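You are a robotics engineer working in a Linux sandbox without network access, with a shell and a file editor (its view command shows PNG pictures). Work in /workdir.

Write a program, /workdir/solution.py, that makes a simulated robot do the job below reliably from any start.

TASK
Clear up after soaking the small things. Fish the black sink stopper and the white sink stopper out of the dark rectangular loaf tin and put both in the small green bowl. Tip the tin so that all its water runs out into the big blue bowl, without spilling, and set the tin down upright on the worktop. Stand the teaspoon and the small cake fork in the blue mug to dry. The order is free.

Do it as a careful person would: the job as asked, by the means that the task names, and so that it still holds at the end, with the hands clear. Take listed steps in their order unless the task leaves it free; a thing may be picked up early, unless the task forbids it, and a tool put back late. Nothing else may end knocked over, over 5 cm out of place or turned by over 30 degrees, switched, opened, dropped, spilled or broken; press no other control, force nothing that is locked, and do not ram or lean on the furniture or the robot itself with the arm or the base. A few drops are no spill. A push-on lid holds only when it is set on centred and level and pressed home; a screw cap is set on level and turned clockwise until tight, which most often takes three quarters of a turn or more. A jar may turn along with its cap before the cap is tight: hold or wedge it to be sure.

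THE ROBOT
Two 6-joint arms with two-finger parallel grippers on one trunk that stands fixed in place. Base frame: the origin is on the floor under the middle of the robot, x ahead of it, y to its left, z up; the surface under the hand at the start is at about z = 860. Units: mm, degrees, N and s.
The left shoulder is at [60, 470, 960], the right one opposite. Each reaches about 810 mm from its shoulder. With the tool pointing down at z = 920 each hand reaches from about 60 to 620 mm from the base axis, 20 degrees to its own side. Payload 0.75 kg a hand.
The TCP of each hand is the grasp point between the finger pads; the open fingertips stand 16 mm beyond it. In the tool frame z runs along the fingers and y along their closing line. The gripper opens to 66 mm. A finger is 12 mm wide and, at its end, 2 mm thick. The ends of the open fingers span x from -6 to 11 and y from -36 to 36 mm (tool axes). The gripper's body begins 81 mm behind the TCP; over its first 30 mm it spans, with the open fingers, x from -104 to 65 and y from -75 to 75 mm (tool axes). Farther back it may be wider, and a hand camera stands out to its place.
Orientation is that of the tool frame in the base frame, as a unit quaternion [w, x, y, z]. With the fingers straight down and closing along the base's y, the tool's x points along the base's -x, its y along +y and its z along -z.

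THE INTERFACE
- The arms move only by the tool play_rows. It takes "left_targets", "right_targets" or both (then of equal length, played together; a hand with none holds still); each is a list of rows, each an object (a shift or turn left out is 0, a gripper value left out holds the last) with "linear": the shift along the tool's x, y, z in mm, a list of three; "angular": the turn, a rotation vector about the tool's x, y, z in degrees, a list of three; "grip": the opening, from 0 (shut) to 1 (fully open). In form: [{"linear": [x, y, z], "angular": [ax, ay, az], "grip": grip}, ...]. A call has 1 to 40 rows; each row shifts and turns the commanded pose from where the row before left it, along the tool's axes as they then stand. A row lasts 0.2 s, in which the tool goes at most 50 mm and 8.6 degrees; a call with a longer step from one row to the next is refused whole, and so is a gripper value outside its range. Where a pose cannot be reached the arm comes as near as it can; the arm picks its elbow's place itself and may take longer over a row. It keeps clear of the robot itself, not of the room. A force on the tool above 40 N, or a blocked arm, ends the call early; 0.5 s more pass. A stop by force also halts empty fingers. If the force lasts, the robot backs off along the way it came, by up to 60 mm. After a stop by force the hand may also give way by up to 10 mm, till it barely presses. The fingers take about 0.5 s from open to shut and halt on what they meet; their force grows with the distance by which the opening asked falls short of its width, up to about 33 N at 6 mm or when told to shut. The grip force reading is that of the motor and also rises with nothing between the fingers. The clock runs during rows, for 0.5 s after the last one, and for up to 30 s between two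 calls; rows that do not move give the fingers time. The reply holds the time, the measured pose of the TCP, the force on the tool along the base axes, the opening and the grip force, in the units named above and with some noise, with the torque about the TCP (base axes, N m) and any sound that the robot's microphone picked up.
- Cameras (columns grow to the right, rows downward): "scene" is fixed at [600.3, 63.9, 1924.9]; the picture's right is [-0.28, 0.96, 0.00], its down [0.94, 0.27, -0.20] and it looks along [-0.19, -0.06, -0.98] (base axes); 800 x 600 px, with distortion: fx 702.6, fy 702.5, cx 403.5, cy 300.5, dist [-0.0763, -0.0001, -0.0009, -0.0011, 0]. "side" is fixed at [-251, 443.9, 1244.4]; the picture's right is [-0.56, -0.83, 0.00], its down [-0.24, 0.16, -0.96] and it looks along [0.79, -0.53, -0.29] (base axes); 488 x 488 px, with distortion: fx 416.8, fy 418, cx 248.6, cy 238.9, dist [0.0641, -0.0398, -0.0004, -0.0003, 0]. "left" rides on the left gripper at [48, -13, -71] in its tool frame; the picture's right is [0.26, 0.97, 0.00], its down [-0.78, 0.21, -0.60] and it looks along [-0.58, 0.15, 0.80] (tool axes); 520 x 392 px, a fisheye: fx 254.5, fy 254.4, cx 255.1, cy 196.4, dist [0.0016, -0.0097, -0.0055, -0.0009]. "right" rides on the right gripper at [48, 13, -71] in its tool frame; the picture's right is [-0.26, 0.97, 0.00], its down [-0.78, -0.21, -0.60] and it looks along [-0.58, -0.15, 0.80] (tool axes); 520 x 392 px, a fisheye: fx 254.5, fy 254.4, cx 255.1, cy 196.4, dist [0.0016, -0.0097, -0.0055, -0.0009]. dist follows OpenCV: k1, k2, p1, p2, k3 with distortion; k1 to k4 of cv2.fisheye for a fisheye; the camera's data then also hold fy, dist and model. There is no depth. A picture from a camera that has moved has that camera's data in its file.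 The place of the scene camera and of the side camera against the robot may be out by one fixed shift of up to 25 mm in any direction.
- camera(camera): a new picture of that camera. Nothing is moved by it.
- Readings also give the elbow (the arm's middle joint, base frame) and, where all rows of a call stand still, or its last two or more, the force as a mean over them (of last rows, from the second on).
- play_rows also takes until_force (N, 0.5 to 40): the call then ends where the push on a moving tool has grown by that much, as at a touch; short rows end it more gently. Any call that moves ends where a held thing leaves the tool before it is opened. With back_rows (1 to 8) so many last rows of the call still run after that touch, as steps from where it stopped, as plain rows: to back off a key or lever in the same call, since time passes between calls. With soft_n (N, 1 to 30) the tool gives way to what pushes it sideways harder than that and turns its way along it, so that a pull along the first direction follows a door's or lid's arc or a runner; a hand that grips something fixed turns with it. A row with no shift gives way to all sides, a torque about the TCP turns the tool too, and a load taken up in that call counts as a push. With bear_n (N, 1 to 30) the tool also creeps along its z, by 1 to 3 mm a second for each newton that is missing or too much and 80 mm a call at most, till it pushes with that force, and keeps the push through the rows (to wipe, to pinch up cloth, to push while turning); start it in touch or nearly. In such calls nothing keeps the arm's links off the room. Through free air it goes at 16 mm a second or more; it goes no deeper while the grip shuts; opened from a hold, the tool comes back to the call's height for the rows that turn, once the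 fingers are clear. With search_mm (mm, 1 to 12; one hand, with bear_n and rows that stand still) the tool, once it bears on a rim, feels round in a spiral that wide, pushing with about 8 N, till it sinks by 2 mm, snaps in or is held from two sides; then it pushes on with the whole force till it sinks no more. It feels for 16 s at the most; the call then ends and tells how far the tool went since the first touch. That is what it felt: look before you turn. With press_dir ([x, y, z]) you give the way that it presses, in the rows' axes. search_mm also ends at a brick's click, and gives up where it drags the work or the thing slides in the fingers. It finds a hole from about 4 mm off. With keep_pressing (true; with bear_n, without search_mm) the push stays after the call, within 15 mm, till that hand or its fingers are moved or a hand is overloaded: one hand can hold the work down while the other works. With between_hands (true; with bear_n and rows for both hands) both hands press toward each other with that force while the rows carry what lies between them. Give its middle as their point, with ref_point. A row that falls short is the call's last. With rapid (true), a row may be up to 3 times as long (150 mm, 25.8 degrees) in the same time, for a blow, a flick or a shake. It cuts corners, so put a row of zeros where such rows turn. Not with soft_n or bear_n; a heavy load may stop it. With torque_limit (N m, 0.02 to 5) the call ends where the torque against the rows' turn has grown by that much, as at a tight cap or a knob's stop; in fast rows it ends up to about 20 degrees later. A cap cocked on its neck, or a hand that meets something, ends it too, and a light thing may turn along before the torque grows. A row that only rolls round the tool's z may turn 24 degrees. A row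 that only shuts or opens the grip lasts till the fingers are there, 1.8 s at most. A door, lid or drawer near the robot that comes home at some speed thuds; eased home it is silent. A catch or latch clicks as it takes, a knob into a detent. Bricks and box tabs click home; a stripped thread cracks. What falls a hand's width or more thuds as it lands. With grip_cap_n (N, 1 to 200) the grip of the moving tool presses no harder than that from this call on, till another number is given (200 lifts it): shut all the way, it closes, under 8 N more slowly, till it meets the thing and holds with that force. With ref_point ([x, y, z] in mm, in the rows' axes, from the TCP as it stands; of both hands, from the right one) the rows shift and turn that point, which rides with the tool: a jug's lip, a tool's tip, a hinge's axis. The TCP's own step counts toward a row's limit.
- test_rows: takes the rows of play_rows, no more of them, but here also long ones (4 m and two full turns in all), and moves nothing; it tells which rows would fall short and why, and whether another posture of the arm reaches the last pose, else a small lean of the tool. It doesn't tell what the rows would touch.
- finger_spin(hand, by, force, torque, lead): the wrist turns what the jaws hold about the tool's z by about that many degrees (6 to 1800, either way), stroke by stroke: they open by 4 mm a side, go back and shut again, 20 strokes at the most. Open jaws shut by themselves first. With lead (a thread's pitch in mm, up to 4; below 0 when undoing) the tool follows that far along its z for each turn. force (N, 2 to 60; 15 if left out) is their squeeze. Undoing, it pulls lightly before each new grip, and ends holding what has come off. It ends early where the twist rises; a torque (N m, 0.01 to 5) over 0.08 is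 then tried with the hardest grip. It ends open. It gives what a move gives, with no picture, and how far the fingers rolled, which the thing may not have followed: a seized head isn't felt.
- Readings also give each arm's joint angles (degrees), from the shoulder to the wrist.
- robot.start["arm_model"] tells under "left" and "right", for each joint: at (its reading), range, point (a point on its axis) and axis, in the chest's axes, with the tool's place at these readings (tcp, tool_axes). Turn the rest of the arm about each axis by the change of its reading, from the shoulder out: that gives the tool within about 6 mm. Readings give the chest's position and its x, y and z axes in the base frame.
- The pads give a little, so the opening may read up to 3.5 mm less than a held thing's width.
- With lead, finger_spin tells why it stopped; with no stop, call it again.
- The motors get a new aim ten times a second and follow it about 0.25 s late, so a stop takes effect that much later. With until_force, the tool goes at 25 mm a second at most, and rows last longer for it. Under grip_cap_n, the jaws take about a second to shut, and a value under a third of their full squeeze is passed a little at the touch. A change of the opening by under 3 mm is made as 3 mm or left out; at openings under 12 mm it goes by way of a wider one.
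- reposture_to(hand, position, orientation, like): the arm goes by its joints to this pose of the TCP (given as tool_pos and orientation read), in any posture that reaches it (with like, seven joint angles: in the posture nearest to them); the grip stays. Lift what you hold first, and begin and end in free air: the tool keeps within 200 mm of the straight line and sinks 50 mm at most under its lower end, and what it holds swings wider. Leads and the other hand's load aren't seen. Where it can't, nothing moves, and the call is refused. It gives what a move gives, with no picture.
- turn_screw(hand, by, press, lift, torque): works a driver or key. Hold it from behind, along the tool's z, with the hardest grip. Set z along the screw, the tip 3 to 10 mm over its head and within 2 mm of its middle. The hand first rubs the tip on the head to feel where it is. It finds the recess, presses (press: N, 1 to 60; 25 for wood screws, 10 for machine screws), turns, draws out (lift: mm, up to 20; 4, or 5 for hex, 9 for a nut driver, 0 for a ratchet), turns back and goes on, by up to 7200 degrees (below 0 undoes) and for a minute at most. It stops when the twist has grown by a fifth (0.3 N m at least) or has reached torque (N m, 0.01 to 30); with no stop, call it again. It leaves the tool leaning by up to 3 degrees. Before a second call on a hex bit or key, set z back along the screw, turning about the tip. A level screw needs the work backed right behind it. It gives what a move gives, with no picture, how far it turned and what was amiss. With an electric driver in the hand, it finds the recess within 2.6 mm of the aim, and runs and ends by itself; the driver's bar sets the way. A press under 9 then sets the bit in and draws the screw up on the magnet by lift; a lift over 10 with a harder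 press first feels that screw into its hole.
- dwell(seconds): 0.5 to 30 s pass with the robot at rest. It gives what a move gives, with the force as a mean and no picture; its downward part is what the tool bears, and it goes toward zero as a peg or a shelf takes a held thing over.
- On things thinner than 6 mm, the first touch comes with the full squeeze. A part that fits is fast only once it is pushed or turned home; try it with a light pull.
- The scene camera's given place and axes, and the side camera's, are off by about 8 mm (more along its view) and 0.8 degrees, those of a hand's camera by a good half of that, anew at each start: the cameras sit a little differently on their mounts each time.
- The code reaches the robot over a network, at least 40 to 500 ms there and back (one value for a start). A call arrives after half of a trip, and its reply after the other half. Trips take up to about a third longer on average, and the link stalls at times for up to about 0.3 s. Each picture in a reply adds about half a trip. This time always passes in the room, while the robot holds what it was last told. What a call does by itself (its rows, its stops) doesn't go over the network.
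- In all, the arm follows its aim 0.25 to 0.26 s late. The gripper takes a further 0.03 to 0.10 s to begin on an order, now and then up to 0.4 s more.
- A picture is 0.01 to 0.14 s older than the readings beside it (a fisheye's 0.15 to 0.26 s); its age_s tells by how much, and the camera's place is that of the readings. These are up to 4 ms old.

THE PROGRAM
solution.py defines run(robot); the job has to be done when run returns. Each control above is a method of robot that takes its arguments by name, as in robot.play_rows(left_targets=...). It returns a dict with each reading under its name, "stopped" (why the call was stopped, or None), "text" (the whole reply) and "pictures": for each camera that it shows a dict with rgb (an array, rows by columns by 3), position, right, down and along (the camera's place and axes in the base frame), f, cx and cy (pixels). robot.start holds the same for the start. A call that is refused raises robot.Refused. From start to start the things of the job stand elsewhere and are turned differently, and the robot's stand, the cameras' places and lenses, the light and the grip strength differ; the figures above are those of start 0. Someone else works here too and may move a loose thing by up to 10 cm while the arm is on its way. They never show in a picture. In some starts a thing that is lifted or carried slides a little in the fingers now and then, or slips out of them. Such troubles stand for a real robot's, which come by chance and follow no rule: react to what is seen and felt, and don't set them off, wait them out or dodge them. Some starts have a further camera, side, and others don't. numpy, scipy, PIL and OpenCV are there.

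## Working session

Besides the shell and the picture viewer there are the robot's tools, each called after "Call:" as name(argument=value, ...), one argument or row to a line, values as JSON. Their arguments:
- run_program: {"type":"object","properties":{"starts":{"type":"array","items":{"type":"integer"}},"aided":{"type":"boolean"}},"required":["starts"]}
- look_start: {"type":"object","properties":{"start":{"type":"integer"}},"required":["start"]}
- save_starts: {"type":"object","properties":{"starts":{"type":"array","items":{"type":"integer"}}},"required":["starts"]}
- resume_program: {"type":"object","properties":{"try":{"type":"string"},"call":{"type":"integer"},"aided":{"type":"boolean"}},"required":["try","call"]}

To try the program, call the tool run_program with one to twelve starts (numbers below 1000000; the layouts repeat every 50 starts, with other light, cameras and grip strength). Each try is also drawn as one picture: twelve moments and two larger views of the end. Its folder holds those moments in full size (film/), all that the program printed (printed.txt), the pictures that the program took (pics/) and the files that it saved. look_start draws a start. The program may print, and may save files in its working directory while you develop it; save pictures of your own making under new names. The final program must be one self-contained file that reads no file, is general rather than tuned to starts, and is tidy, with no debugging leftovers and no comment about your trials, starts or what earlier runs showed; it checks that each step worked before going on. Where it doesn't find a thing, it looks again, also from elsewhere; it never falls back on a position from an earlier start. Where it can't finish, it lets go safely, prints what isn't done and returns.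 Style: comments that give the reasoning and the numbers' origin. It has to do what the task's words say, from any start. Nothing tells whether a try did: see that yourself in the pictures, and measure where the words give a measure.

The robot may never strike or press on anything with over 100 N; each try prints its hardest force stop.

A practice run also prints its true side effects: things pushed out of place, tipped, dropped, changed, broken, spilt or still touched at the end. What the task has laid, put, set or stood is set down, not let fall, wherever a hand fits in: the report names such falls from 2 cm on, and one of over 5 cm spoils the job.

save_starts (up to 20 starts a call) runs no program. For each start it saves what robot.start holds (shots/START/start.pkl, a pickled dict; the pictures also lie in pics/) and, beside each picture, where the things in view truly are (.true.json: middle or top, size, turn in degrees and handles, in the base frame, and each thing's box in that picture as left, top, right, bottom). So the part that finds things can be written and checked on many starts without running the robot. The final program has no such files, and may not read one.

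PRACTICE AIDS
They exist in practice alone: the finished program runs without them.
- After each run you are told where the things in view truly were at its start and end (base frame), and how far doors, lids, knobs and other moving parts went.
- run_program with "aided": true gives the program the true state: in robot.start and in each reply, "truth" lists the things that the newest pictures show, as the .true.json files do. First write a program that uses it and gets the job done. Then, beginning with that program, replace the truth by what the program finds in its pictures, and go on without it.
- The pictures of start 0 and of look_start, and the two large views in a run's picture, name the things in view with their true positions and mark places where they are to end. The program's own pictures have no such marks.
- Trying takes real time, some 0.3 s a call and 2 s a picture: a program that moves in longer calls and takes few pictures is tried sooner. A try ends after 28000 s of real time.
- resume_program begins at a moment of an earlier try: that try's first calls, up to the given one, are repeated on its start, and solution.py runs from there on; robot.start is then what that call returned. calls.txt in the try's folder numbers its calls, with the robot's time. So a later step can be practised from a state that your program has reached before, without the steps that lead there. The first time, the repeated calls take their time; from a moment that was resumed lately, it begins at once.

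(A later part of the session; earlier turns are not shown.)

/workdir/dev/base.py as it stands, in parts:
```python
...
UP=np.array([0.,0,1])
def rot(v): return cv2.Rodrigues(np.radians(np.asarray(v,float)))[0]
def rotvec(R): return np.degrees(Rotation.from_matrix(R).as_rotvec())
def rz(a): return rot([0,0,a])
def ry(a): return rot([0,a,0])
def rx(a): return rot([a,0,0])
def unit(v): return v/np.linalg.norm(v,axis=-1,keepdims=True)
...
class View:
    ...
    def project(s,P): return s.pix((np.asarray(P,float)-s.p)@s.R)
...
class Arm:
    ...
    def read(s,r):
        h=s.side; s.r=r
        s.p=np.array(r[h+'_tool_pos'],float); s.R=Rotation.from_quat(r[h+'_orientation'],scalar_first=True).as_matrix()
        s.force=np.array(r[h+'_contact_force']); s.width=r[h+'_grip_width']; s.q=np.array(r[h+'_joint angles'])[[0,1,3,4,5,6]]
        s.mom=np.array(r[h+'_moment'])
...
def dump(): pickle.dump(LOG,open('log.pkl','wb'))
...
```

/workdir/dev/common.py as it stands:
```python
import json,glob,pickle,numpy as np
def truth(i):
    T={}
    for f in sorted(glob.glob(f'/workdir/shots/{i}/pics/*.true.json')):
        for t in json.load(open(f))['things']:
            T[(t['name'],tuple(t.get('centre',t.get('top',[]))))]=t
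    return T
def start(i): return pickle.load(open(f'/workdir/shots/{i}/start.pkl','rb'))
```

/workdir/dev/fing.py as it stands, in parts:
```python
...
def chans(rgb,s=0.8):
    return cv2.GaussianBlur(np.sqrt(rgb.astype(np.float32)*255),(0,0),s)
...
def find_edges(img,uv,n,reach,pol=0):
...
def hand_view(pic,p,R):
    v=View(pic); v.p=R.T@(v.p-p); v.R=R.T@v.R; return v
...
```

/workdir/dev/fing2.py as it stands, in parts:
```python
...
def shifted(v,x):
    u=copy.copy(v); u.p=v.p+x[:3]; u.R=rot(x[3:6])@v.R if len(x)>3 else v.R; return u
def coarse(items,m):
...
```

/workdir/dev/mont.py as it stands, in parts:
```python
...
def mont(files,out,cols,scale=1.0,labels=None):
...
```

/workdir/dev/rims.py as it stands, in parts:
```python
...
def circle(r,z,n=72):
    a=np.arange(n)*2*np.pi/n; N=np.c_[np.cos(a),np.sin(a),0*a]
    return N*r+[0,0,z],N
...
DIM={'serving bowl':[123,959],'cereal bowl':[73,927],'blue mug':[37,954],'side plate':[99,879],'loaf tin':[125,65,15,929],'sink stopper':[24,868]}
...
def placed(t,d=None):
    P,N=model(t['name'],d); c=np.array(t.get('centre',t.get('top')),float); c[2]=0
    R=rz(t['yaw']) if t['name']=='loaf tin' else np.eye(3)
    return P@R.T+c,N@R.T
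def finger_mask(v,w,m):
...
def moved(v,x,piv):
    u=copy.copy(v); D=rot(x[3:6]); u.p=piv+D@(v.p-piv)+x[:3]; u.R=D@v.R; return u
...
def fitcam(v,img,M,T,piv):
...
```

View /workdir/dev/z.png

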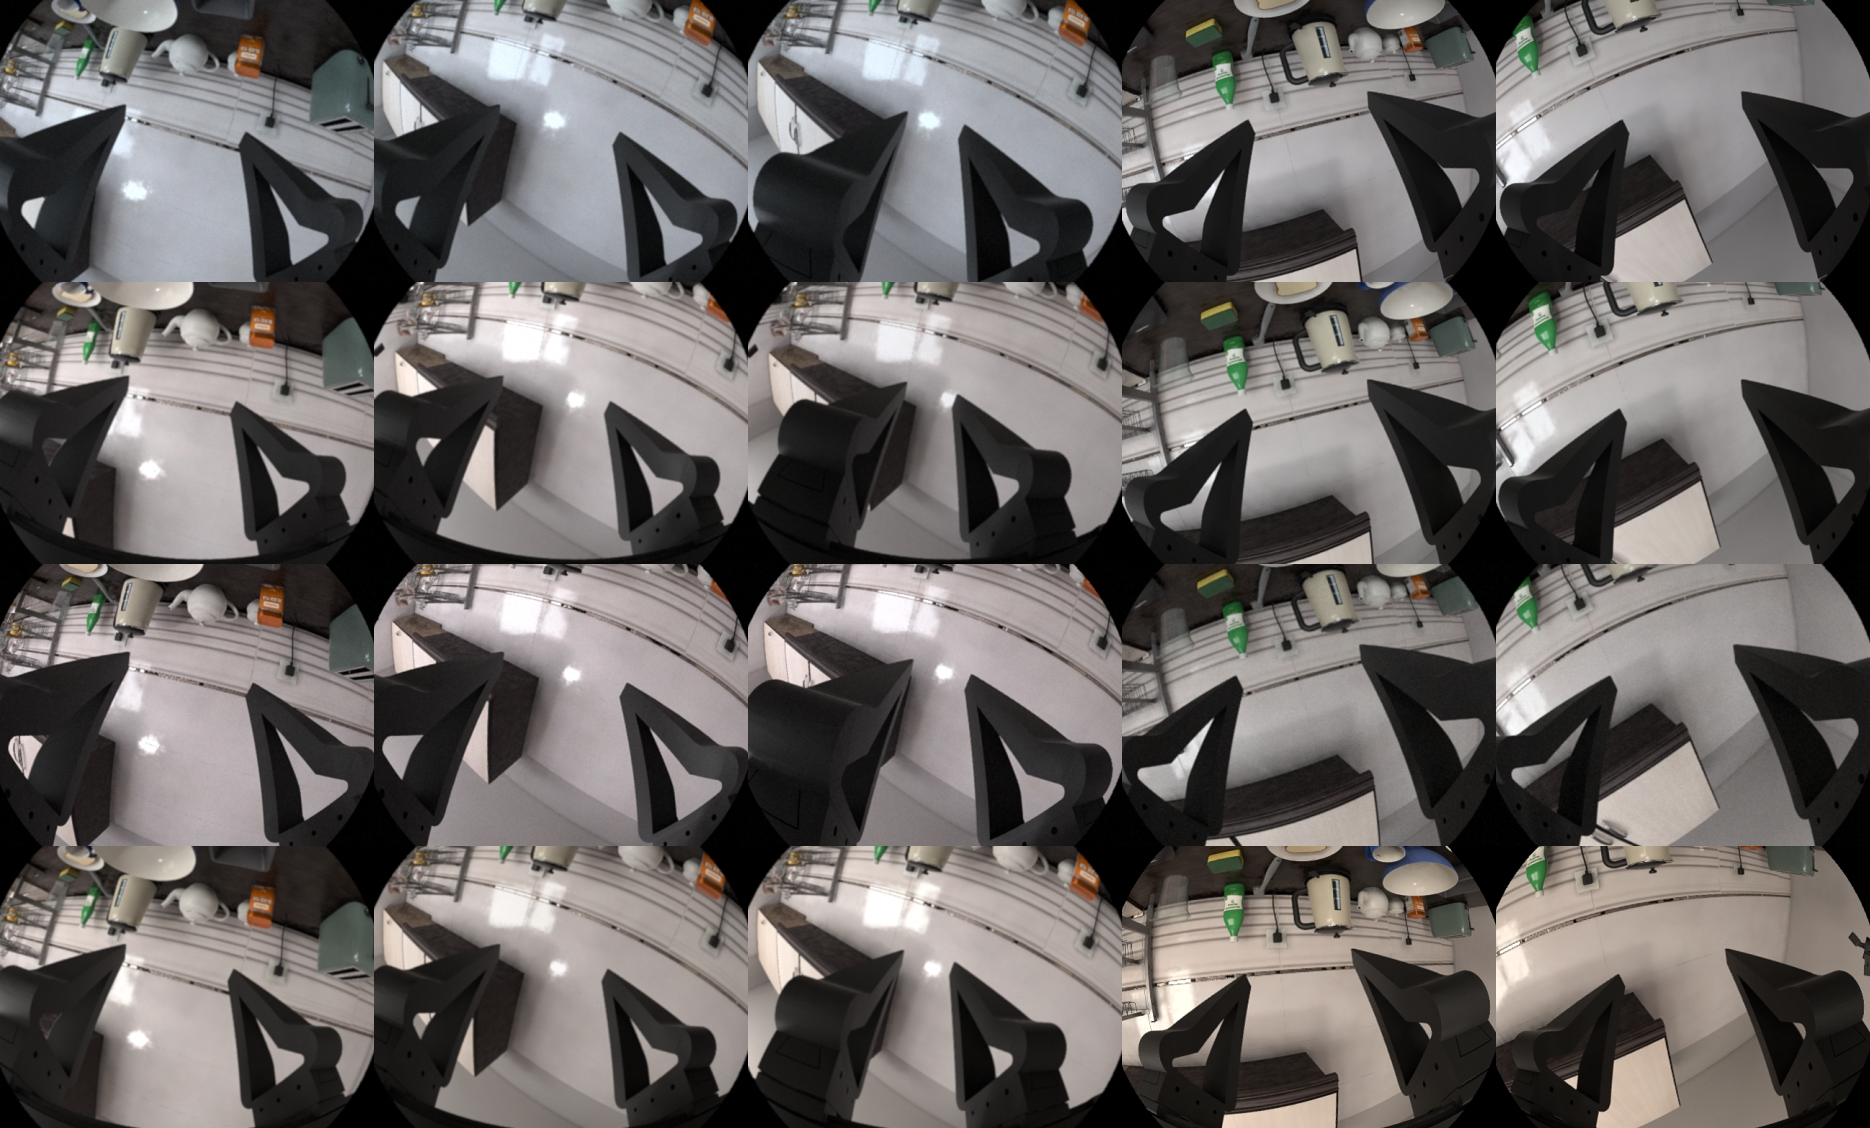

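```bash
cd /workdir/dev; python3 - <<'E'
from base import *
for s in (8,):
    L=pickle.load(open(f'/workdir/runs/005_start{s}/log.pkl','rb'))
    for i,e in enumerate(L):
        if e['cam']=='scene': continue
        a=e['arms'][e['cam']]
        print(i,e['cam'],a['p'],a['q'],[t['centre'] for t in e['truth'] if t['name']=='serving bowl'])
E
```

```text
0 left [ 402.9  328.  1215.2] [ 22.2 -28.9 106.    0.9  43.9  -0.6] [[595.0, 120.0, 910.0]]
1 left [ 418.6  252.1 1205.8] [ 31.3 -25.9 122.3  -0.8  -1.5   1. ] [[595.0, 120.0, 910.0]]
2 left [ 418.8  252.3 1205.9] [ 31.3 -25.9 122.5   0.5  -2.1  -0.6] [[595.0, 120.0, 910.0]]
3 left [ 419.   252.4 1205. ] [ 31.3 -25.9 122.7   1.7  -2.4  -1.5] [[595.0, 120.0, 910.0]]
4 right [ 403.9 -329.2 1215.6] [ 22.3 -28.7 105.9  -0.2  43.9   0.3] [[595.0, 120.0, 910.0]]
5 right [ 418.6 -251.6 1205.1] [ 31.3 -25.8 122.4  -2.5  -1.8   2.2] [[595.0, 120.0, 910.0]]
6 right [ 418.9 -251.5 1204.2] [ 31.3 -25.8 122.6  -1.2  -2.3   1. ] [[595.0, 120.0, 910.0]]
7 right [ 418.6 -250.5 1203. ] [ 31.5 -25.7 122.7  -0.3  -2.1   0.1] [[595.0, 120.0, 910.0]]
9 left [ 451.4  250.7 1100.3] [ 29.1  20.1  54.7   0.3 105.2   0.2] [[595.0, 120.0, 910.0]]
10 left [480.7 328.4 980.4] [18.4 18.6 80.1  0.5 82.7 -0.4] [[595.0, 120.0, 910.0]]
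11 left [527.7 303.3 997.6] [19.4 21.6 72.7  0.5 76.6 -0.4] [[595.0, 120.0, 910.0]]
12 left [ 473.7  280.3 1039.6] [ 24.5   6.5  87.7   0.3  67.5 -90. ] [[595.0, 120.0, 910.0]]
13 left [ 468.3  232.4 1099.6] [  30.1    9.2   73.1    0.2   77.7 -169.7] [[595.0, 120.0, 910.0]]
14 left [ 494.6  198.4 1107.3] [  31.9    0.8   92.9    0.2   37.9 -170. ] [[595.0, 120.0, 910.0]]
15 left [ 510.5  198.9 1120.4] [  31.    -2.1  112.9   -1.1  -10.7 -169. ] [[595.0, 120.0, 910.0]]
16 left [ 510.4  202.2 1112.8] [  31.3   -2.1  112.9    9.8   -8.7 -174. ] [[595.0, 120.0, 910.0]]
17 left [ 508.4  199.5 1107.8] [  30.4   -2.1  111.5  -26.8   -4.1 -143.7] [[595.0, 120.0, 910.0]]
18 left [ 508.   203.2 1119.2] [ 49.7  10.6 103.7  75.9 -60.7 -96.4] [[595.0, 120.0, 910.0]]
19 left [ 508.8  202.8 1118.5] [ 49.7  10.9 103.3  76.3 -60.9  -6.9] [[595.0, 120.0, 910.0]]
20 left [ 508.7  200.8 1120.1] [  50.5   37.3   80.2   64.3 -103.4   50.4] [[595.0, 120.0, 910.0]]
21 left [ 570.   155.  1009.8] [  49.    34.9   75.3   99.6  -64.4 -124.3] [[595.0, 120.0, 910.0]]
22 right [ 415.7 -142.6 1075.4] [ 42.8  28.8  45.5  -0.6 106.3   0. ] [[493.0, 155.0, 910.0]]
23 right [ 446.6 -110.7 1000.2] [43.1 28.2 61.6 -0.6 80.6  0.1] [[493.0, 155.0, 910.0]]
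24 right [ 443.6 -210.2  914. ] [34.3 19.7 91.9 -0.4 60.6  0.4] [[493.0, 155.0, 910.0]]
25 right [ 442.7 -211.4  919.8] [ 27.2  18.1  95.1  18.7  58.4 -65.6] [[493.0, 155.0, 910.0]]
26 right [ 424.8  -81.9 1076.3] [47.  22.5 58.  -0.5 80.  70. ] [[493.0, 155.0, 910.0]]
27 right [ 448.7 -128.6 1084.7] [ 41.5   6.8  84.9  -0.6  50.4 169.9] [[493.0, 155.0, 910.0]]
28 right [ 513.5  -99.9 1102.9] [ 39.4  10.8  87.1  -1.4  21.9 168.7] [[493.0, 155.0, 910.0]]
29 right [ 544.6  -71.6 1060.2] [ 39.6  19.3  88.6 -11.1   3.1 163.2] [[493.0, 155.0, 910.0]]
30 right [ 547.9  -66.1 1128.7] [ 39.6  17.1  81.1   0.7   8.6 164.6] [[493.0, 155.0, 910.0]]
31 right [ 543.1  -71.9 1109.9] [39.5 18.6 74.8 -0.4 25.9 -0.9] [[493.0, 155.0, 910.0]]
```

View /workdir/runs/005_start8/film.png

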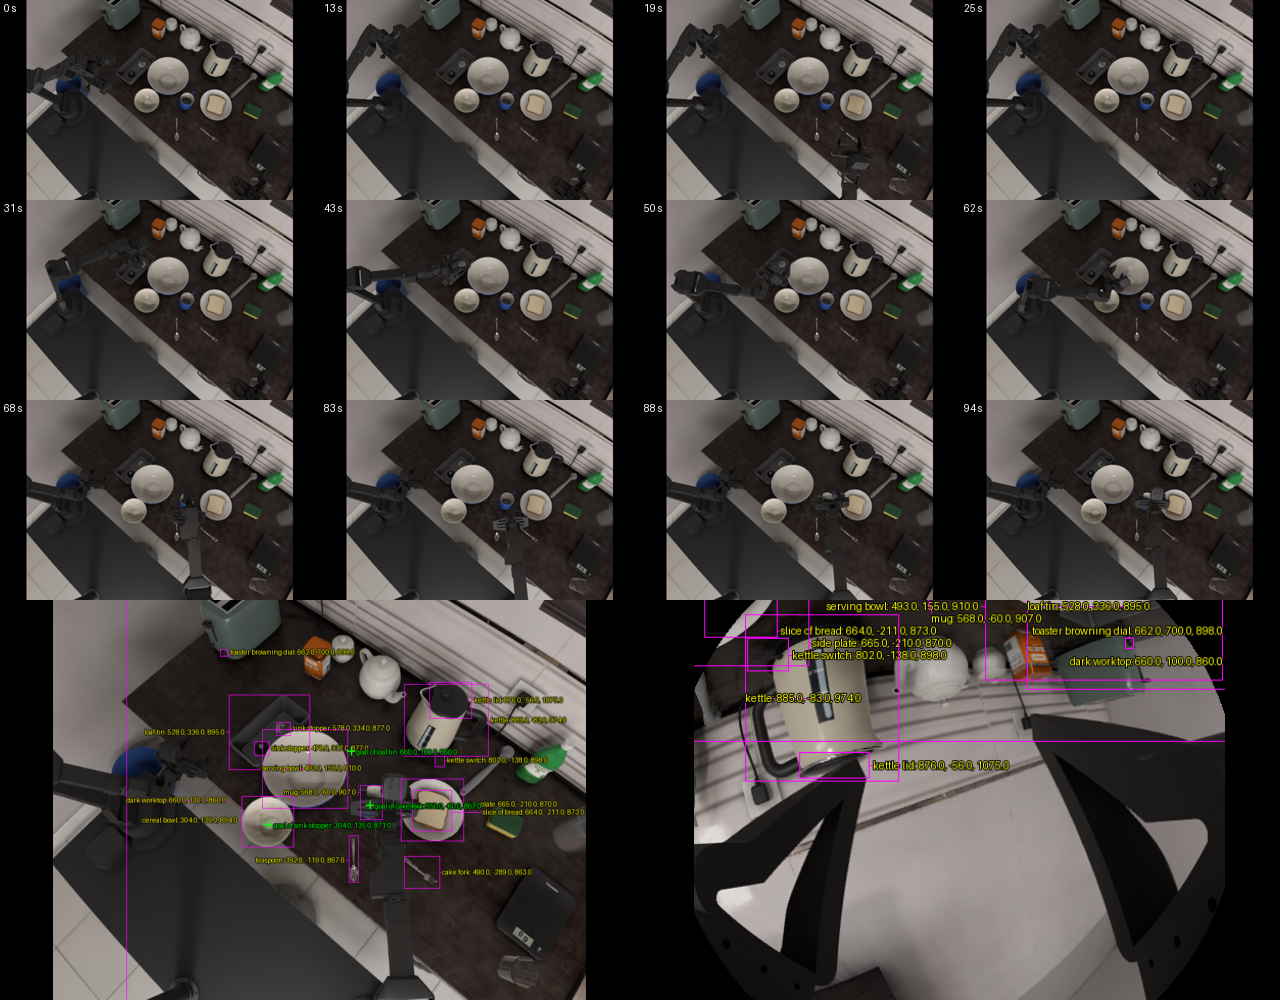

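```bash
cd /workdir/dev; cat > fing3.py <<'E'
from fing2 import *
ZN=np.array([16,4,-8,-20.]); ZF=np.array([16,4,-10,-25,-42.])
def fpts(m,w):
    near=np.c_[m[0:4],m[4:8],ZN]; far=np.c_[m[8:13],m[13:18],ZF]; near[0,2]=m[18]; far[0,2]=m[19]
    P=[];T=[]
    for s in (1,-1):
        f=np.array([1,s,1]); o=np.array([0,s*w/2,0])
        K=np.r_[near[::-1],far]
        for a,b in zip(K[:-1],K[1:]):
            for t in (.15,.38,.62,.85): P.append((a+(b-a)*t)*f+o);T.append(unit(b-a)*f)
    return np.array(P),np.array(T)
import fing2; fing2.fpts=fpts
if __name__=='__main__':
    m=np.r_[4.6+.32*(16-ZN)+3,0*ZN,-4.8-.21*(16-ZF)+3,0*ZF,16,16]
    G=[]
    for run,sets in [('004_start0',((1,2,3),(27,28,29))),('004_start1',((1,2,3),(27,28,29)))]+[(f'005_start{s}',((0,1,2,3),(4,5,6,7))) for s in (2,3,8,10)]:
        L=pickle.load(open(f'/workdir/runs/{run}/log.pkl','rb'))
        for ii in sets:
            it=[]
            for i in ii:
                e=L[i]; a=e['arms'][e['cam']]; it.append((hand_view(e['pic'],a['p'],a['R']),chans(e['pic']['rgb']),a['w']))
            G.append(it)
    X=np.zeros((len(G),6))
    for k,it in enumerate(G): X[k,:3],sc=coarse(it[:2],m)
    for reach in (8,6,4,3,2):
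        O=[]
        for k,it in enumerate(G):
            for v,img,w in it:
                u=shifted(v,X[k]); P,T=fpts(m,w); uv=u.project(P); t=unit(u.project(P+T)-uv); n=t[:,::-1]*[1,-1]
                d,s=find_edges(img,uv,n,reach); ok=(s>8)&(uv>3).all(1)&(uv<[516,388]).all(1)
                O.append((k,v,w,uv+n*d[:,None],n,ok*1.))
        def res(x):
            mm=x[:20]; XX=x[20:].reshape(-1,6); r=[]
            for k,v,w,q,n,wt in O: r.append(((shifted(v,XX[k]).project(fpts(mm,w)[0])-q)*n).sum(1)*wt)
            r.append((XX/[30,30,30,2,2,2]).ravel()); r.append([(mm[18]+mm[19]-32),(mm[0]+mm[8]-6),*(mm[4:8]/10),*(mm[13:18]/10)])
            return np.concatenate(r)
        x0=np.r_[m,X.ravel()]
        S=lil_matrix((len(res(x0)),len(x0))); a=0
        for k,v,w,q,n,wt in O: S[a:a+len(q),:20]=1; S[a:a+len(q),20+6*k:26+6*k]=1; a+=len(q)
        for j in range(X.size): S[a+j,20+j]=1
        S[-11:,:20]=1
        from scipy.optimize._numdiff import approx_derivative
        s=least_squares(res,x0,jac=lambda x:approx_derivative(res,x,method='2-point',sparsity=S,abs_step=1e-4).toarray(),loss='cauchy',f_scale=reach/6,x_scale='jac',max_nfev=15); m=s.x[:20]; X=s.x[20:].reshape(-1,6)
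        print(np.round(m,2).tolist(),np.percentile(abs(s.fun),[50,80,95])*10)
    np.set_printoptions(precision=2)
    print(X); print(X.mean(0))
    pickle.dump((m,X),open('fing3.pkl','wb'))
    ims=[]
    for k in list(range(0,12)):
        v,img,w=G[k][0]; im=cv2.cvtColor(img.astype(np.uint8),cv2.COLOR_RGB2BGR)
        for p in shifted(v,X[k]).project(fpts(m,w)[0]): cv2.circle(im,tuple(int(round(a)) for a in p),1,(0,0,255),-1)
        ims.append(im)
    mont(ims,'z.png',4,0.9)
E
time python3 fing3.py
```

```text
[7.18, 11.32, 14.38, 17.85, 0.42, 0.99, 3.34, 4.85, -2.07, -5.55, -10.43, -14.54, -19.56, -0.02, 0.66, 1.87, 2.53, 3.58, 16.48, 15.37] [ 2.4  7.3 29.7]
[7.8, 9.85, 12.44, 15.27, 0.39, 2.33, 6.66, 10.38, -1.8, -3.97, -9.34, -14.75, -20.24, 0.02, 0.62, 2.1, 3.52, 4.93, 11.44, 10.56] [ 1.9  5.4 14.3]
[7.86, 9.1, 11.59, 14.15, 0.36, 3.48, 8.23, 12.91, -1.87, -3.66, -8.69, -14.13, -20.16, 0.02, 0.48, 1.88, 3.33, 4.95, 10.22, 9.3] [1.5 4.2 9.3]
[7.88, 8.46, 10.99, 13.43, 0.3, 3.04, 7.76, 12.78, -1.88, -2.9, -8.02, -13.43, -19.26, -0.03, 0.24, 1.67, 3.11, 4.69, 7.96, 7.09] [1.2 4.  8.7]
[7.83, 8.27, 10.79, 13.18, 0.3, 2.56, 7.35, 12.5, -1.84, -2.74, -7.68, -13.02, -19.07, -0.04, 0.19, 1.54, 2.98, 4.62, 7.02, 6.22] [0.7 3.1 6.4]
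[[ -7.3   -0.02  -3.82  -0.32   0.18  -0.34]
 [  1.02   0.57 -10.57  -0.21   0.01  -0.14]
 [  1.56   0.45 -13.95  -0.12   0.38  -0.22]
 [  0.76   4.84  -8.66  -0.43   0.66   0.17]
 [  3.23  -2.59  -5.68  -0.29   0.     0.13]
 [ -0.94  -1.31 -10.37  -0.01  -0.27   0.1 ]
 [  3.54  -0.58 -19.24  -0.18   0.09  -0.58]
 [  0.44  -1.44  -5.94  -0.21  -0.13   0.25]
 [ -5.61  -1.89  -6.48   0.26   0.11  -0.03]
 [ -8.18   1.58  -7.13   0.28  -0.29  -0.22]
 [  6.59   0.99 -17.8   -0.46  -0.37  -0.05]
 [  5.95   4.88 -17.3   -0.41   0.48  -0.23]]
[  0.09   0.46 -10.58  -0.18   0.07  -0.1 ]
real	0m43.726s
user	0m49.901s
sys	0m1.046s
```

View /workdir/dev/z.png

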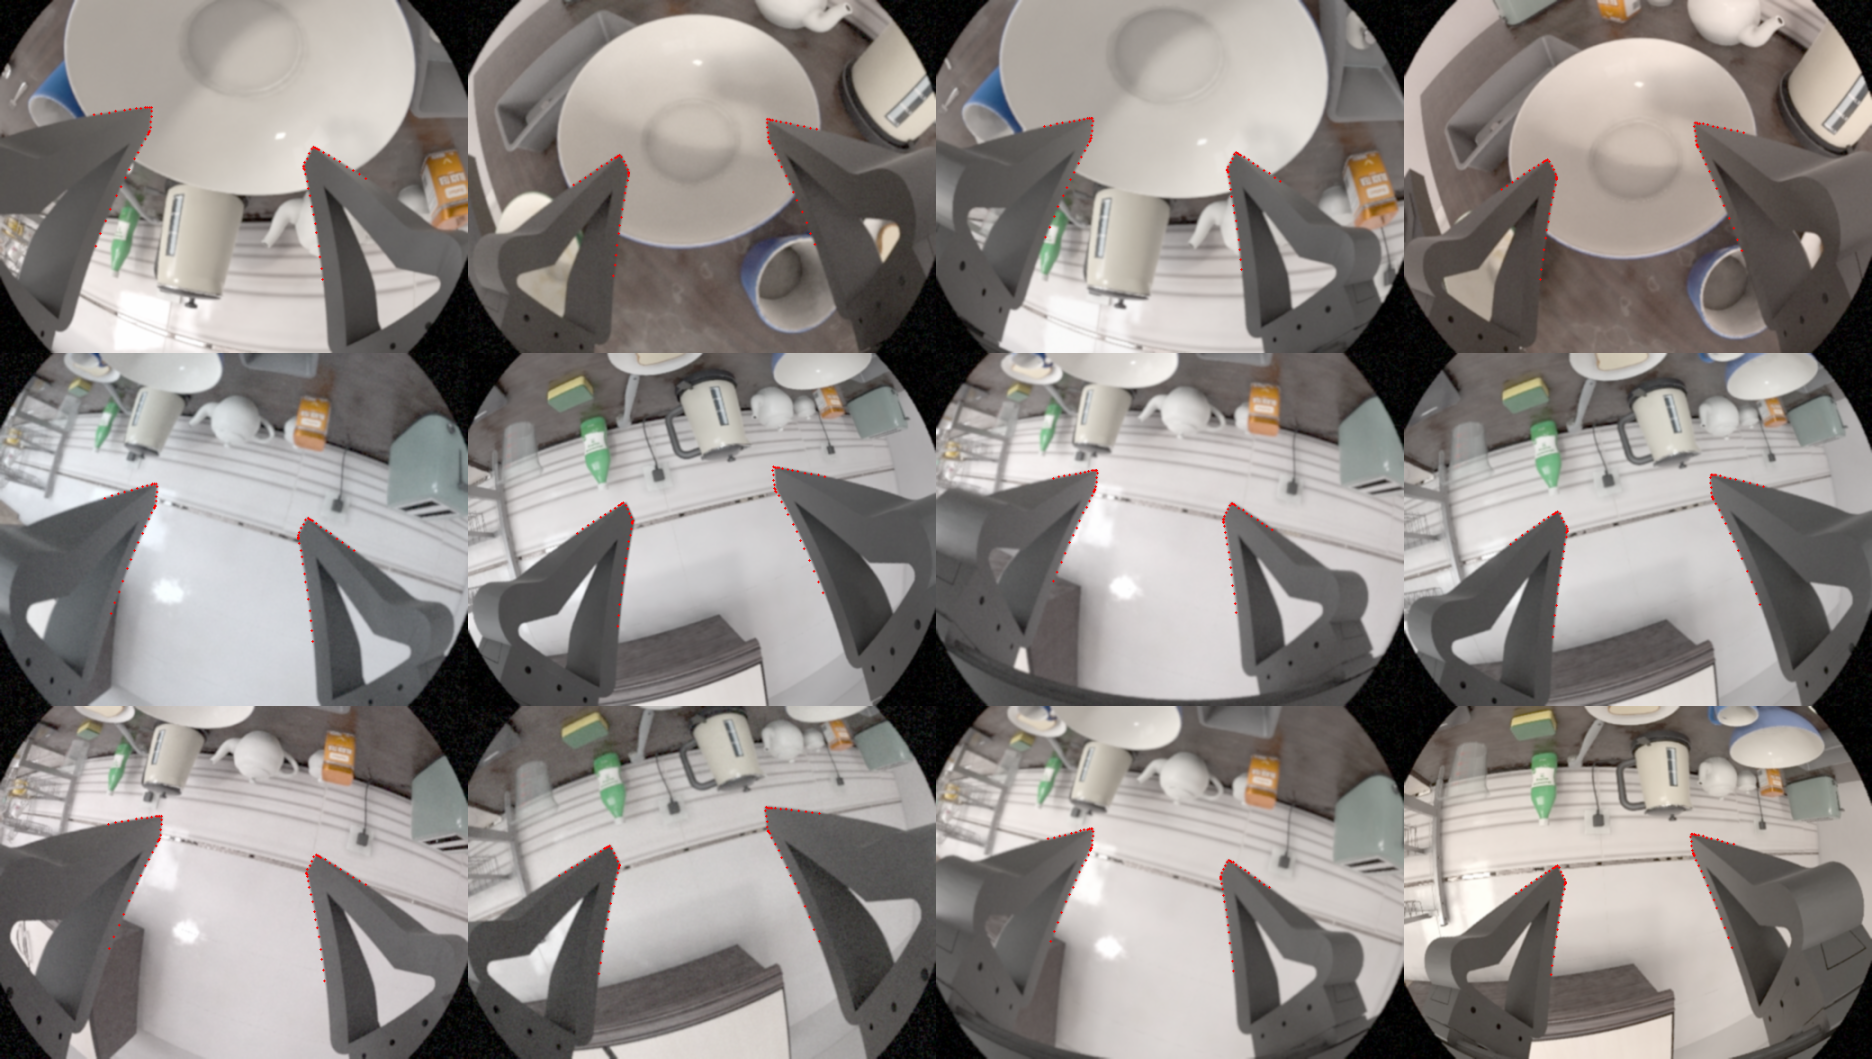

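```bash
cd /workdir/dev; python3 - <<'E'
s=open('fing3.py').read()
s=s.replace("near[0,2]=m[18]; far[0,2]=m[19]","near[0,2]=16+m[18]; far[0,2]=16-m[18]; far[0,0]=6-m[0]")
s=s.replace("m=np.r_[4.6+.32*(16-ZN)+3,0*ZN,-4.8-.21*(16-ZF)+3,0*ZF,16,16]","m=np.r_[7.8,10.4,13,15.5,.3,4,8,12,-1.8,-6,-11,-16,-22,0,1,2.5,4,5,.4,0]")
s=s.replace("(mm[18]+mm[19]-32),(mm[0]+mm[8]-6)","mm[19],(mm[0]+mm[8]-6)").replace("/10)","/40)")
open('fing3.py','w').write(s)
E
time python3 fing3.py
```

```text
[7.79, 10.36, 12.85, 15.36, 0.35, 5.86, 10.61, 15.32, -1.79, -5.98, -11.24, -16.61, -22.79, -0.05, 1.08, 2.62, 3.98, 5.66, 0.49, 0.0] [ 2.   5.3 13.4]
[7.86, 10.08, 12.69, 15.05, 0.37, 6.69, 11.13, 16.43, -1.86, -6.13, -11.18, -16.72, -22.8, -0.04, 1.14, 2.54, 4.04, 5.73, 0.54, -0.0] [ 1.9  4.9 11.3]
[7.89, 10.08, 12.64, 14.97, 0.34, 6.7, 11.31, 16.71, -1.89, -6.09, -11.18, -16.72, -22.77, -0.04, 1.12, 2.5, 4.01, 5.7, 0.5, -0.0] [ 1.6  4.4 10. ]
[7.88, 10.13, 12.67, 14.98, 0.38, 6.62, 11.29, 16.68, -1.88, -6.12, -11.15, -16.62, -22.75, -0.03, 1.16, 2.52, 4.01, 5.72, 0.57, 0.0] [1.2 4.  8.9]
[7.87, 10.11, 12.61, 14.97, 0.4, 6.61, 11.43, 16.7, -1.87, -6.17, -11.17, -16.69, -22.67, -0.02, 1.17, 2.54, 4.08, 5.69, 0.54, 0.0] [0.6 3.1 6.2]
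[[ -7.29  -0.26   5.41  -0.44   0.18  -0.39]
 [  1.35   0.92  -1.1   -0.03  -0.24  -0.06]
 [  1.59   0.48  -4.73  -0.15   0.39  -0.16]
 [  0.86   4.94   0.56  -0.4    0.62   0.19]
 [  2.9   -1.8    3.16   0.06   0.34   0.4 ]
 [ -1.14  -0.54  -1.23   0.28  -0.15   0.44]
 [  3.34   0.94 -10.3    0.4    0.33  -0.05]
 [  0.36  -0.99   3.26   0.01  -0.06   0.34]
 [ -5.5   -2.34   2.93   0.01  -0.    -0.11]
 [ -8.19   1.84   2.12   0.41  -0.29  -0.18]
 [  6.6    1.33  -8.75  -0.34  -0.28   0.1 ]
 [  6.17   5.15  -8.02  -0.31   0.35  -0.19]]
[ 0.09  0.81 -1.39 -0.04  0.1   0.03]
real	0m41.185s
user	0m43.315s
sys	0m0.700s
```

```bash
cd /workdir/dev; cat > kin.py <<'E'
from base import *
T2L=np.array([[0.,0,1],[0,1,0],[-1,0,0]])
def fk(q,side):
    s=-1 if side=='left' else 1; sh=np.array([60.,-470*s,960])
    A=rz(s*q[0]); el=sh+A@ry(q[1]+11.31)@[0,0,305.94]; F=A@ry(q[1]+q[2]-90); wr=el+F@[300.,0,0]
    R=F@rx(s*q[3])@ry(q[4])@rx(s*q[5])@T2L
    return wr+R[:,2]*200,R
E
cat > jo.py <<'E'
from rims import *
from kin import *
import os
m,X=pickle.load(open('fing3.pkl','rb'))
runs=['004_start0','004_start1']+[f'005_start{s}' for s in (2,3,8,10)]
if not os.path.exists('jo.pkl'):
  D=[]; E=[]
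  for j,run in enumerate(runs):
    L=pickle.load(open(f'/workdir/runs/{run}/log.pkl','rb'))
    fixed={t['name']:t for e in L for t in e['truth'] if t['name'] in('side plate','blue mug')}
    cur={}
    for i,e in enumerate(L):
        for n in DIM:
            tt=[t for t in e['truth'] if t['name']==n]
            if tt: cur[n]=tt
        if e['cam']=='scene': continue
        a=e['arms'][e['cam']]; p,R=fk(a['q'],e['cam']); E.append(np.r_[R.T@(a['p']-p),rotvec(R.T@a['R'])])
        if e['tag']=='wall' or a['w']<60: continue
        T=[t for tt in {**{k:[t] for k,t in fixed.items()},**cur}.values() for t in tt]
        h=hand_view(e['pic'],a['p'],a['R']); xx=X[2*j+(e['cam']=='right')]
        h.p=h.p+xx[:3]; h.R=rot(xx[3:])@h.R
        vv=copy.copy(h); vv.p=h.p-[3,0,0]; M=finger_mask(vv,a['w'],m)
        v=copy.copy(h); v.p=a['p']+a['R']@h.p; v.R=a['R']@h.R; img=chans(v.rgb)
        T=[t for t in T if t['name']!='sink stopper' or (e['cam']=='left' and np.linalg.norm((v.p-t['centre'])[:2])<0.9*(v.p[2]-870))]
        x,sd,O,rms=fitcam(v,img,M,T,a['p']); h.rgb=None
        D.append(dict(j=j,i=i,side=e['cam'],a=a,h=h,x=x,sd=sd,O=O,T=T,rms=rms))
  print(np.mean(E,0)*10,np.std(E,0)*10)
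  pickle.dump(D,open('jo.pkl','wb'))
D=pickle.load(open('jo.pkl','rb'))
if __name__=='__main__':
  # object dimensions with free cameras
  names=list(DIM); x0=np.concatenate([DIM[n] for n in names]); 
  def un(x):
    d={};k=0
    for n in names: d[n]=x[k:k+len(DIM[n])];k+=len(DIM[n])
    return d
  def pts(t,d):
    P,N=placed(t); d0=DIM[t['name']]
    if t['name']=='loaf tin':
        Nl=N@rz(t['yaw']); off=np.sign(np.round(Nl,3))*[d[0]-d0[0],d[1]-d0[1],0]+(Nl-np.sign(np.round(Nl,3)))*(d[2]-d0[2])
        return P+off@rz(t['yaw']).T+UP*(d[3]-d0[3])
    return P+N*(d[0]-d0[0])+UP*(d[1]-d0[1])
  H=0;g=0
  for it in range(4):
    H=np.eye(len(x0))*.01;g=0
    for d in D:
        if d['rms']>0.7: continue
        v=copy.copy(d['h']); v.p=d['a']['p']+d['a']['R']@v.p; v.R=d['a']['R']@v.R
        q,n,w=[np.concatenate(a) for a in zip(*d['O'])]
        def f(z):
            dd=un(z[6:]); P=np.concatenate([pts(t,dd[t['name']]) for t in d['T']])
            return np.r_[((moved(v,z[:6],d['a']['p']).project(P)-q)*n).sum(1)*w,z[:6]/[20,20,20,10,10,10]]
        s=least_squares(lambda z:f(np.r_[z,x0]),d['x'],loss='cauchy',f_scale=.5); d['x']=s.x
        z=np.r_[s.x,x0]; r=f(z); J=np.array([(f(z+1e-3*e)-r)/1e-3 for e in np.eye(len(z))]).T
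        W=1/(1+(r/.5)**2); A=J.T@(J*W[:,None]); b=J.T@(r*W); d['H']=A[:6,:6]
        K=A[6:,:6]@np.linalg.inv(A[:6,:6]); H=H+A[6:,6:]-K@A[:6,6:]; g=g+b[6:]-K@b[:6]
    x0=x0-np.linalg.solve(H,g); print(un(x0))
  pickle.dump(D,open('jo.pkl','wb'))
E
time python3 jo.py
```

```text
[ 0.7  0.6 -5.7  0.  -0.4 -0.1] [3.8 3.3 3.1 0.6 0.7 0.7]
{'serving bowl': array([123.7, 959.2]), 'cereal bowl': array([ 73.7, 927.1]), 'blue mug': array([ 38.1, 954.3]), 'side plate': array([ 99.9, 879.5]), 'loaf tin': array([125.1,  65.2,  16.8, 928.6]), 'sink stopper': array([ 23.9, 869.3])}
{'serving bowl': array([123.9, 959.4]), 'cereal bowl': array([ 73.9, 927.2]), 'blue mug': array([ 38.5, 954.5]), 'side plate': array([100.1, 879.7]), 'loaf tin': array([125.1,  65.3,  17.3, 928.5]), 'sink stopper': array([ 23.8, 869.7])}
{'serving bowl': array([124. , 959.5]), 'cereal bowl': array([ 74. , 927.4]), 'blue mug': array([ 38.6, 954.6]), 'side plate': array([100.2, 879.7]), 'loaf tin': array([125.1,  65.3,  17.5, 928.5]), 'sink stopper': array([ 23.8, 869.9])}
{'serving bowl': array([124. , 959.6]), 'cereal bowl': array([ 74. , 927.4]), 'blue mug': array([ 38.6, 954.7]), 'side plate': array([100.2, 879.8]), 'loaf tin': array([125.1,  65.3,  17.6, 928.5]), 'sink stopper': array([ 23.8, 870. ])}
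real	0m40.561s
user	0m38.613s
sys	0m3.073s
```

```bash
cd /workdir/dev; cat > jo2.py <<'E'
from jo import *
np.set_printoptions(precision=2)
def pred(d,z,mode):
    a=d['a']; p0,R0=fk(a['q'],d['side']); p1,R1=fk(a['q']+z[:6],d['side'])
    Rt=R1@rot(z[6:9]); pt=p1+R1@z[9:12]
    if mode>=2:
        # the turn about the tool point in the base frame and a base shift
        Rt=rot(z[12:15])@Rt; pt=pt+z[15:18]
    return np.r_[pt-p0,rotvec(Rt@R0.T)]
for mode in (1,2):
  tot=[]
  for j in range(6):
    for side in('left','right'):
        S=[d for d in D if d['j']==j and d['side']==side and d['rms']<0.7 and 'H' in d and np.abs(d['x']).max()<25]
        U=[np.linalg.cholesky(np.linalg.inv(np.linalg.inv(d['H'])+np.diag([1,1,1,.04,.04,.04]))).T for d in S]
        pr=np.r_[[3]*6,[.7]*3,[1.5]*3,[3]*3,[8]*3]
        f=lambda z:np.concatenate([u@(pred(d,z,mode)-d['x']) for d,u in zip(S,U)]+[z/pr])
        s=least_squares(f,np.zeros(18),loss='soft_l1'); r=np.array([pred(d,s.x,mode)-d['x'] for d in S])
        print(mode,j,side,len(S),'z',s.x[:12 if mode==1 else 18],'chi',np.sqrt(np.mean(s.fun[:-18]**2)).round(2),np.median(abs(r),0)*1.5)
        if mode==1 and j in (4,):
            for d,rr in zip(S,r): print('   ',d['i'],d['a']['q'].round(),d['x'],rr,d['sd'].round(1))
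E
time python3 jo2.py
```

```text
1 0 left 13 z [-1.2  -0.06  0.04  2.91  0.2  -3.36  0.22 -0.05  0.12  0.85  0.92  0.81] chi 3.49 [0.43 0.79 0.45 0.18 0.16 0.11]
1 0 right 9 z [-1.3   1.32 -2.11  2.07  3.32 -2.62 -0.24  0.   -0.11 -0.   -0.1   0.13] chi 1.25 [1.23 2.24 1.   0.25 0.51 0.57]
1 1 left 13 z [-0.47  0.94 -1.18  0.45  2.03 -1.32  0.18 -0.12  0.07  0.18  0.43 -0.26] chi 0.73 [0.7  1.36 0.8  0.2  0.1  0.08]
1 1 right 9 z [-1.13 -0.84  1.03  4.41 -2.06 -1.38  0.24 -0.41 -0.07 -0.28  0.56 -0.86] chi 0.63 [1.23 1.31 0.89 0.12 0.4  0.16]
1 2 left 12 z [-1.    0.98 -1.18  1.65  2.03  1.67 -0.24 -0.36 -0.08  0.3  -0.05  0.34] chi 5.97 [1.93 1.36 2.16 0.38 0.49 0.13]
1 2 right 10 z [-0.29  0.55 -0.75  0.66  1.05 -0.09 -0.42  0.14 -0.   -0.26 -0.65 -0.26] chi 2.34 [1.15 1.67 1.29 0.15 0.18 0.44]
1 3 left 11 z [ 0.97  0.41 -0.36 -2.61 -0.07  0.48 -0.55 -0.32 -0.03  0.58 -0.42 -0.32] chi 1.05 [2.28 0.67 1.33 0.33 0.48 0.19]
1 3 right 8 z [-1.33  0.97 -1.64  2.57  2.95 -2.53  0.21 -0.07 -0.11 -0.47 -0.16 -0.04] chi 1.01 [1.04 1.39 0.57 0.23 0.35 0.39]
1 4 left 12 z [ 0.41 -1.03  1.57  0.02 -2.7   0.28 -0.25 -0.15 -0.01  2.7  -0.55 -0.44] chi 6.17 [1.32 1.58 1.11 0.22 0.39 0.22]
    9 [ 29.  20.  55.   0. 105.   0.] [-2.05 -3.81 -0.99 -1.06 -2.34 -0.04] [ 0.88  0.05  1.54  0.13  0.22 -0.06] [0.8 1.1 0.5 0.2 0.2 0.2]
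    10 [18. 19. 80.  0. 83. -0.] [-1.25 -2.45 -0.02 -0.62 -2.38 -0.05] [-0.36 -0.99  0.28  0.1   0.12 -0.04] [0.5 0.4 0.2 0.2 0.2 0.1]
    11 [19. 22. 73.  0. 77. -0.] [-2.13 -2.82  0.59 -0.55 -2.56  0.01] [ 0.55 -1.01  0.76 -0.06  0.33 -0.06] [0.4 0.5 0.3 0.3 0.2 0.2]
    12 [ 24.   6.  88.   0.  68. -90.] [-0.27 -3.01  2.85 -1.09 -2.18 -0.13] [ 0.89  2.07 -1.36 -0.15  0.1  -0.04] [0.8 0.4 0.7 0.1 0.3 0.1]
    13 [  30.    9.   73.    0.   78. -170.] [ 2.   -3.93  3.6  -1.35 -1.26 -0.15] [ 0.61 -0.38 -0.47 -0.01 -0.32 -0.07] [1.6 0.7 0.9 0.2 0.5 0.1]
    14 [  32.    1.   93.    0.   38. -170.] [-1.52 -2.48  6.   -1.49 -1.75 -0.51] [ 0.62 -0.07  0.25  0.05  0.24  0.1 ] [0.9 0.6 0.5 0.1 0.2 0.1]
    15 [  31.   -2.  113.   -1.  -11. -169.] [-6.38 -2.68  7.82 -1.79 -1.35 -1.62] [ 0.32  3.    0.39  0.42 -0.21  0.95] [1.1 1.1 0.9 0.2 0.2 0.2]
    16 [  31.   -2.  113.   10.   -9. -174.] [-3.12  2.04  7.61 -0.83 -2.22 -0.39] [-1.66 -0.14  0.32 -0.41  0.57  0.2 ] [0.9 0.9 0.9 0.2 0.2 0.2]
    17 [  30.   -2.  112.  -27.   -4. -144.] [-5.03 -1.68  7.82 -2.32 -1.05 -1.1 ] [-2.55 -1.87 -0.72  0.77 -0.06 -0.64] [0.9 0.9 0.8 0.2 0.2 0.2]
    18 [ 50.  11. 104.  76. -61. -96.] [ 0.66 -2.77  2.19  6.55  9.52 -7.56] [ -8.5   13.63  -1.91  -6.19 -10.72   9.66] [19.3 20.1 16.4  1.8  3.7  2.2]
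    19 [ 50.  11. 103.  76. -61.  -7.] [-9.21  6.2   6.87  0.16 -0.53  2.  ] [ 1.97  1.1  -5.14  0.15 -0.29  0.25] [6.  1.2 4.3 0.5 1.1 0.5]
    20 [  50.   37.   80.   64. -103.   50.] [-0.    0.38  0.55  0.81 -1.85  1.19] [-11.02   2.46   5.63  -0.98   0.63   0.45] [20.  19.6 19.1  4.   6.5  9.2]
1 4 right 9 z [ 1.55 -1.02  1.46 -2.48 -3.08  6.53 -0.16  0.02  0.15  0.98  0.64 -0.93] chi 3.44 [1.12 1.25 0.89 0.45 0.67 0.57]
    22 [ 43.  29.  46.  -1. 106.   0.] [-0.48  4.77  2.39  0.71 -3.32 -5.31] [ 0.13  2.53  0.09 -0.33 -0.23 -0.38] [1.4 3.6 1.6 0.5 0.3 0.4]
    23 [43. 28. 62. -1. 81.  0.] [-2.61  7.48  2.34  1.31 -3.21 -4.81] [ 0.74  0.06  1.46 -0.11  0.44 -0.07] [0.8 1.9 1.4 0.2 0.5 0.3]
    24 [34. 20. 92. -0. 61.  0.] [-1.76 -7.85  4.63  0.44 -2.88 -0.06] [ 0.42 14.38 -1.64  0.3  -0.   -3.97] [ 3.9 23.5  3.3  0.4  0.4  5.6]
    26 [47. 22. 58. -0. 80. 70.] [-1.37  7.4   6.71  2.16 -1.79 -4.71] [-0.95  0.84 -1.52  0.03 -0.22 -0.26] [0.9 1.4 1.8 0.2 0.3 0.3]
    27 [ 42.   7.  85.  -1.  50. 170.] [-4.5   8.88  7.35  3.06 -1.22 -3.98] [ 1.21 -2.04 -0.6   0.06  0.23  0.44] [1.4 0.7 1.1 0.2 0.3 0.2]
    28 [ 39.  11.  87.  -1.  22. 169.] [-11.23   8.38   9.09   4.22  -0.42  -1.37] [1.98 0.62 0.21 0.15 0.47 0.09] [1.4 0.9 1.3 0.2 0.4 0.2]
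    29 [ 40.  19.  89. -11.   3. 163.] [-13.94  12.01  10.85   7.37   2.34  -0.05] [-0.48  0.48 -0.45 -2.5  -1.73  0.62] [1.1 1.  0.9 0.2 0.3 0.1]
    30 [ 40.  17.  81.   1.   9. 165.] [-13.27   9.69  10.54   3.41  -0.85   0.33] [ 0.54  0.13 -0.13  1.35  1.36 -0.31] [1.9 0.7 1.1 0.1 0.4 0.1]
    31 [40. 19. 75. -0. 26. -1.] [-12.92  -3.24  24.36   3.49   3.84  -4.22] [  2.28  13.06 -16.21   0.93  -3.62   3.02] [7.8 6.6 4.9 0.7 1.  0.8]
1 5 left 13 z [-1.02  1.11 -1.52  1.29  2.53  1.22 -0.15 -0.11 -0.06  0.3  -0.46  0.5 ] chi 4.74 [3.9  1.68 1.52 0.96 1.43 0.38]
1 5 right 9 z [ 0.99  0.63 -0.66 -2.86 -0.01 -6.71 -0.12 -0.13 -0.15  0.48  0.36 -0.39] chi 0.5 [1.27 1.46 0.74 0.22 0.26 0.23]
2 0 left 13 z [-1.16 -0.44  0.32  2.66  0.23 -3.14  0.12 -0.09  0.12  1.01  0.77  0.76 -0.24  0.23 -0.18  1.52 -1.   -1.41] chi 3.45 [0.38 0.52 0.28 0.15 0.13 0.1 ]
2 0 right 9 z [-0.54 -0.33  0.53  1.47  2.28 -1.68 -0.46 -0.1  -0.08  0.21  0.14 -0.43  0.19  0.35  0.45 10.46  0.43  0.86] chi 0.63 [1.5  0.47 0.84 0.21 0.43 0.23]
2 1 left 13 z [-0.28 -0.11  0.21  0.45  1.82 -0.79  0.07 -0.3   0.04  0.72  0.18  0.94  0.    0.11 -0.37  6.35 -0.77  0.36] chi 0.41 [0.33 0.45 0.37 0.12 0.1  0.08]
2 1 right 9 z [-1.38 -0.3  -0.11  4.65 -1.38 -1.5   0.28 -0.39 -0.07 -0.32  0.46 -0.54 -0.09 -0.25  0.05 -3.23 -0.32 -1.45] chi 0.57 [0.97 0.46 0.85 0.08 0.31 0.18]
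2 2 left 12 z [-0.51  0.93  0.13  2.05  1.57  2.47 -0.07 -0.32 -0.11  1.1   0.19  0.17  0.1  -0.93 -0.39  6.09  2.89  7.46] chi 5.75 [0.72 0.73 0.98 0.19 0.09 0.18]
2 2 right 10 z [-0.78  0.01  0.21  0.33  0.66 -0.11 -0.44  0.16 -0.01 -0.03 -0.69  0.22  0.26  0.23  0.47 -0.84  5.78  1.54] chi 2.22 [0.82 1.69 1.02 0.13 0.17 0.52]
2 3 left 11 z [ 0.21  0.72  0.03 -1.98 -0.45  1.22 -0.42 -0.34 -0.06  1.01 -0.15 -0.62  0.82 -0.43 -1.43 -1.71 -4.58  4.92] chi 0.64 [0.6  1.17 0.29 0.14 0.26 0.31]
2 3 right 8 z [-0.8   0.4  -0.82  1.86  2.67 -2.03 -0.17 -0.07 -0.09  0.25  0.57 -0.24  0.29  0.56  0.17  4.89 -1.43 -0.45] chi 0.65 [1.18 1.74 0.96 0.12 0.42 0.17]
2 4 left 12 z [ 0.11  0.48  0.19  0.5  -2.57  0.54 -0.16 -0.09 -0.03  1.59 -0.53 -0.34  0.4  -0.62 -0.57 -6.99  2.29  4.04] chi 6.06 [1.32 1.1  0.97 0.24 0.36 0.2 ]
2 4 right 9 z [ 1.49 -0.93  0.84 -2.61 -3.36  5.82  0.12  0.03  0.15  0.5   0.59 -0.99 -0.17  0.74 -0.75 -3.1  -0.6  -3.8 ] chi 3.39 [1.66 1.8  1.62 0.24 0.41 0.67]
2 5 left 13 z [-0.96  0.17  0.09  1.77  2.1   2.3   0.07 -0.23 -0.1   1.83 -0.16 -0.19  0.6  -0.17 -1.06  7.55 -1.21  1.47] chi 4.39 [0.83 1.74 0.97 0.27 0.41 0.3 ]
2 5 right 9 z [ 0.77  0.57 -0.74 -3.01 -0.07 -6.89 -0.08 -0.11 -0.15  0.49  0.24 -0.5   0.04  0.29  0.04 -2.01  1.94 -1.19] chi 0.47 [1.44 1.73 0.87 0.15 0.21 0.25]
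real	0m8.170s
user	0m8.303s
sys	0m0.060s
```

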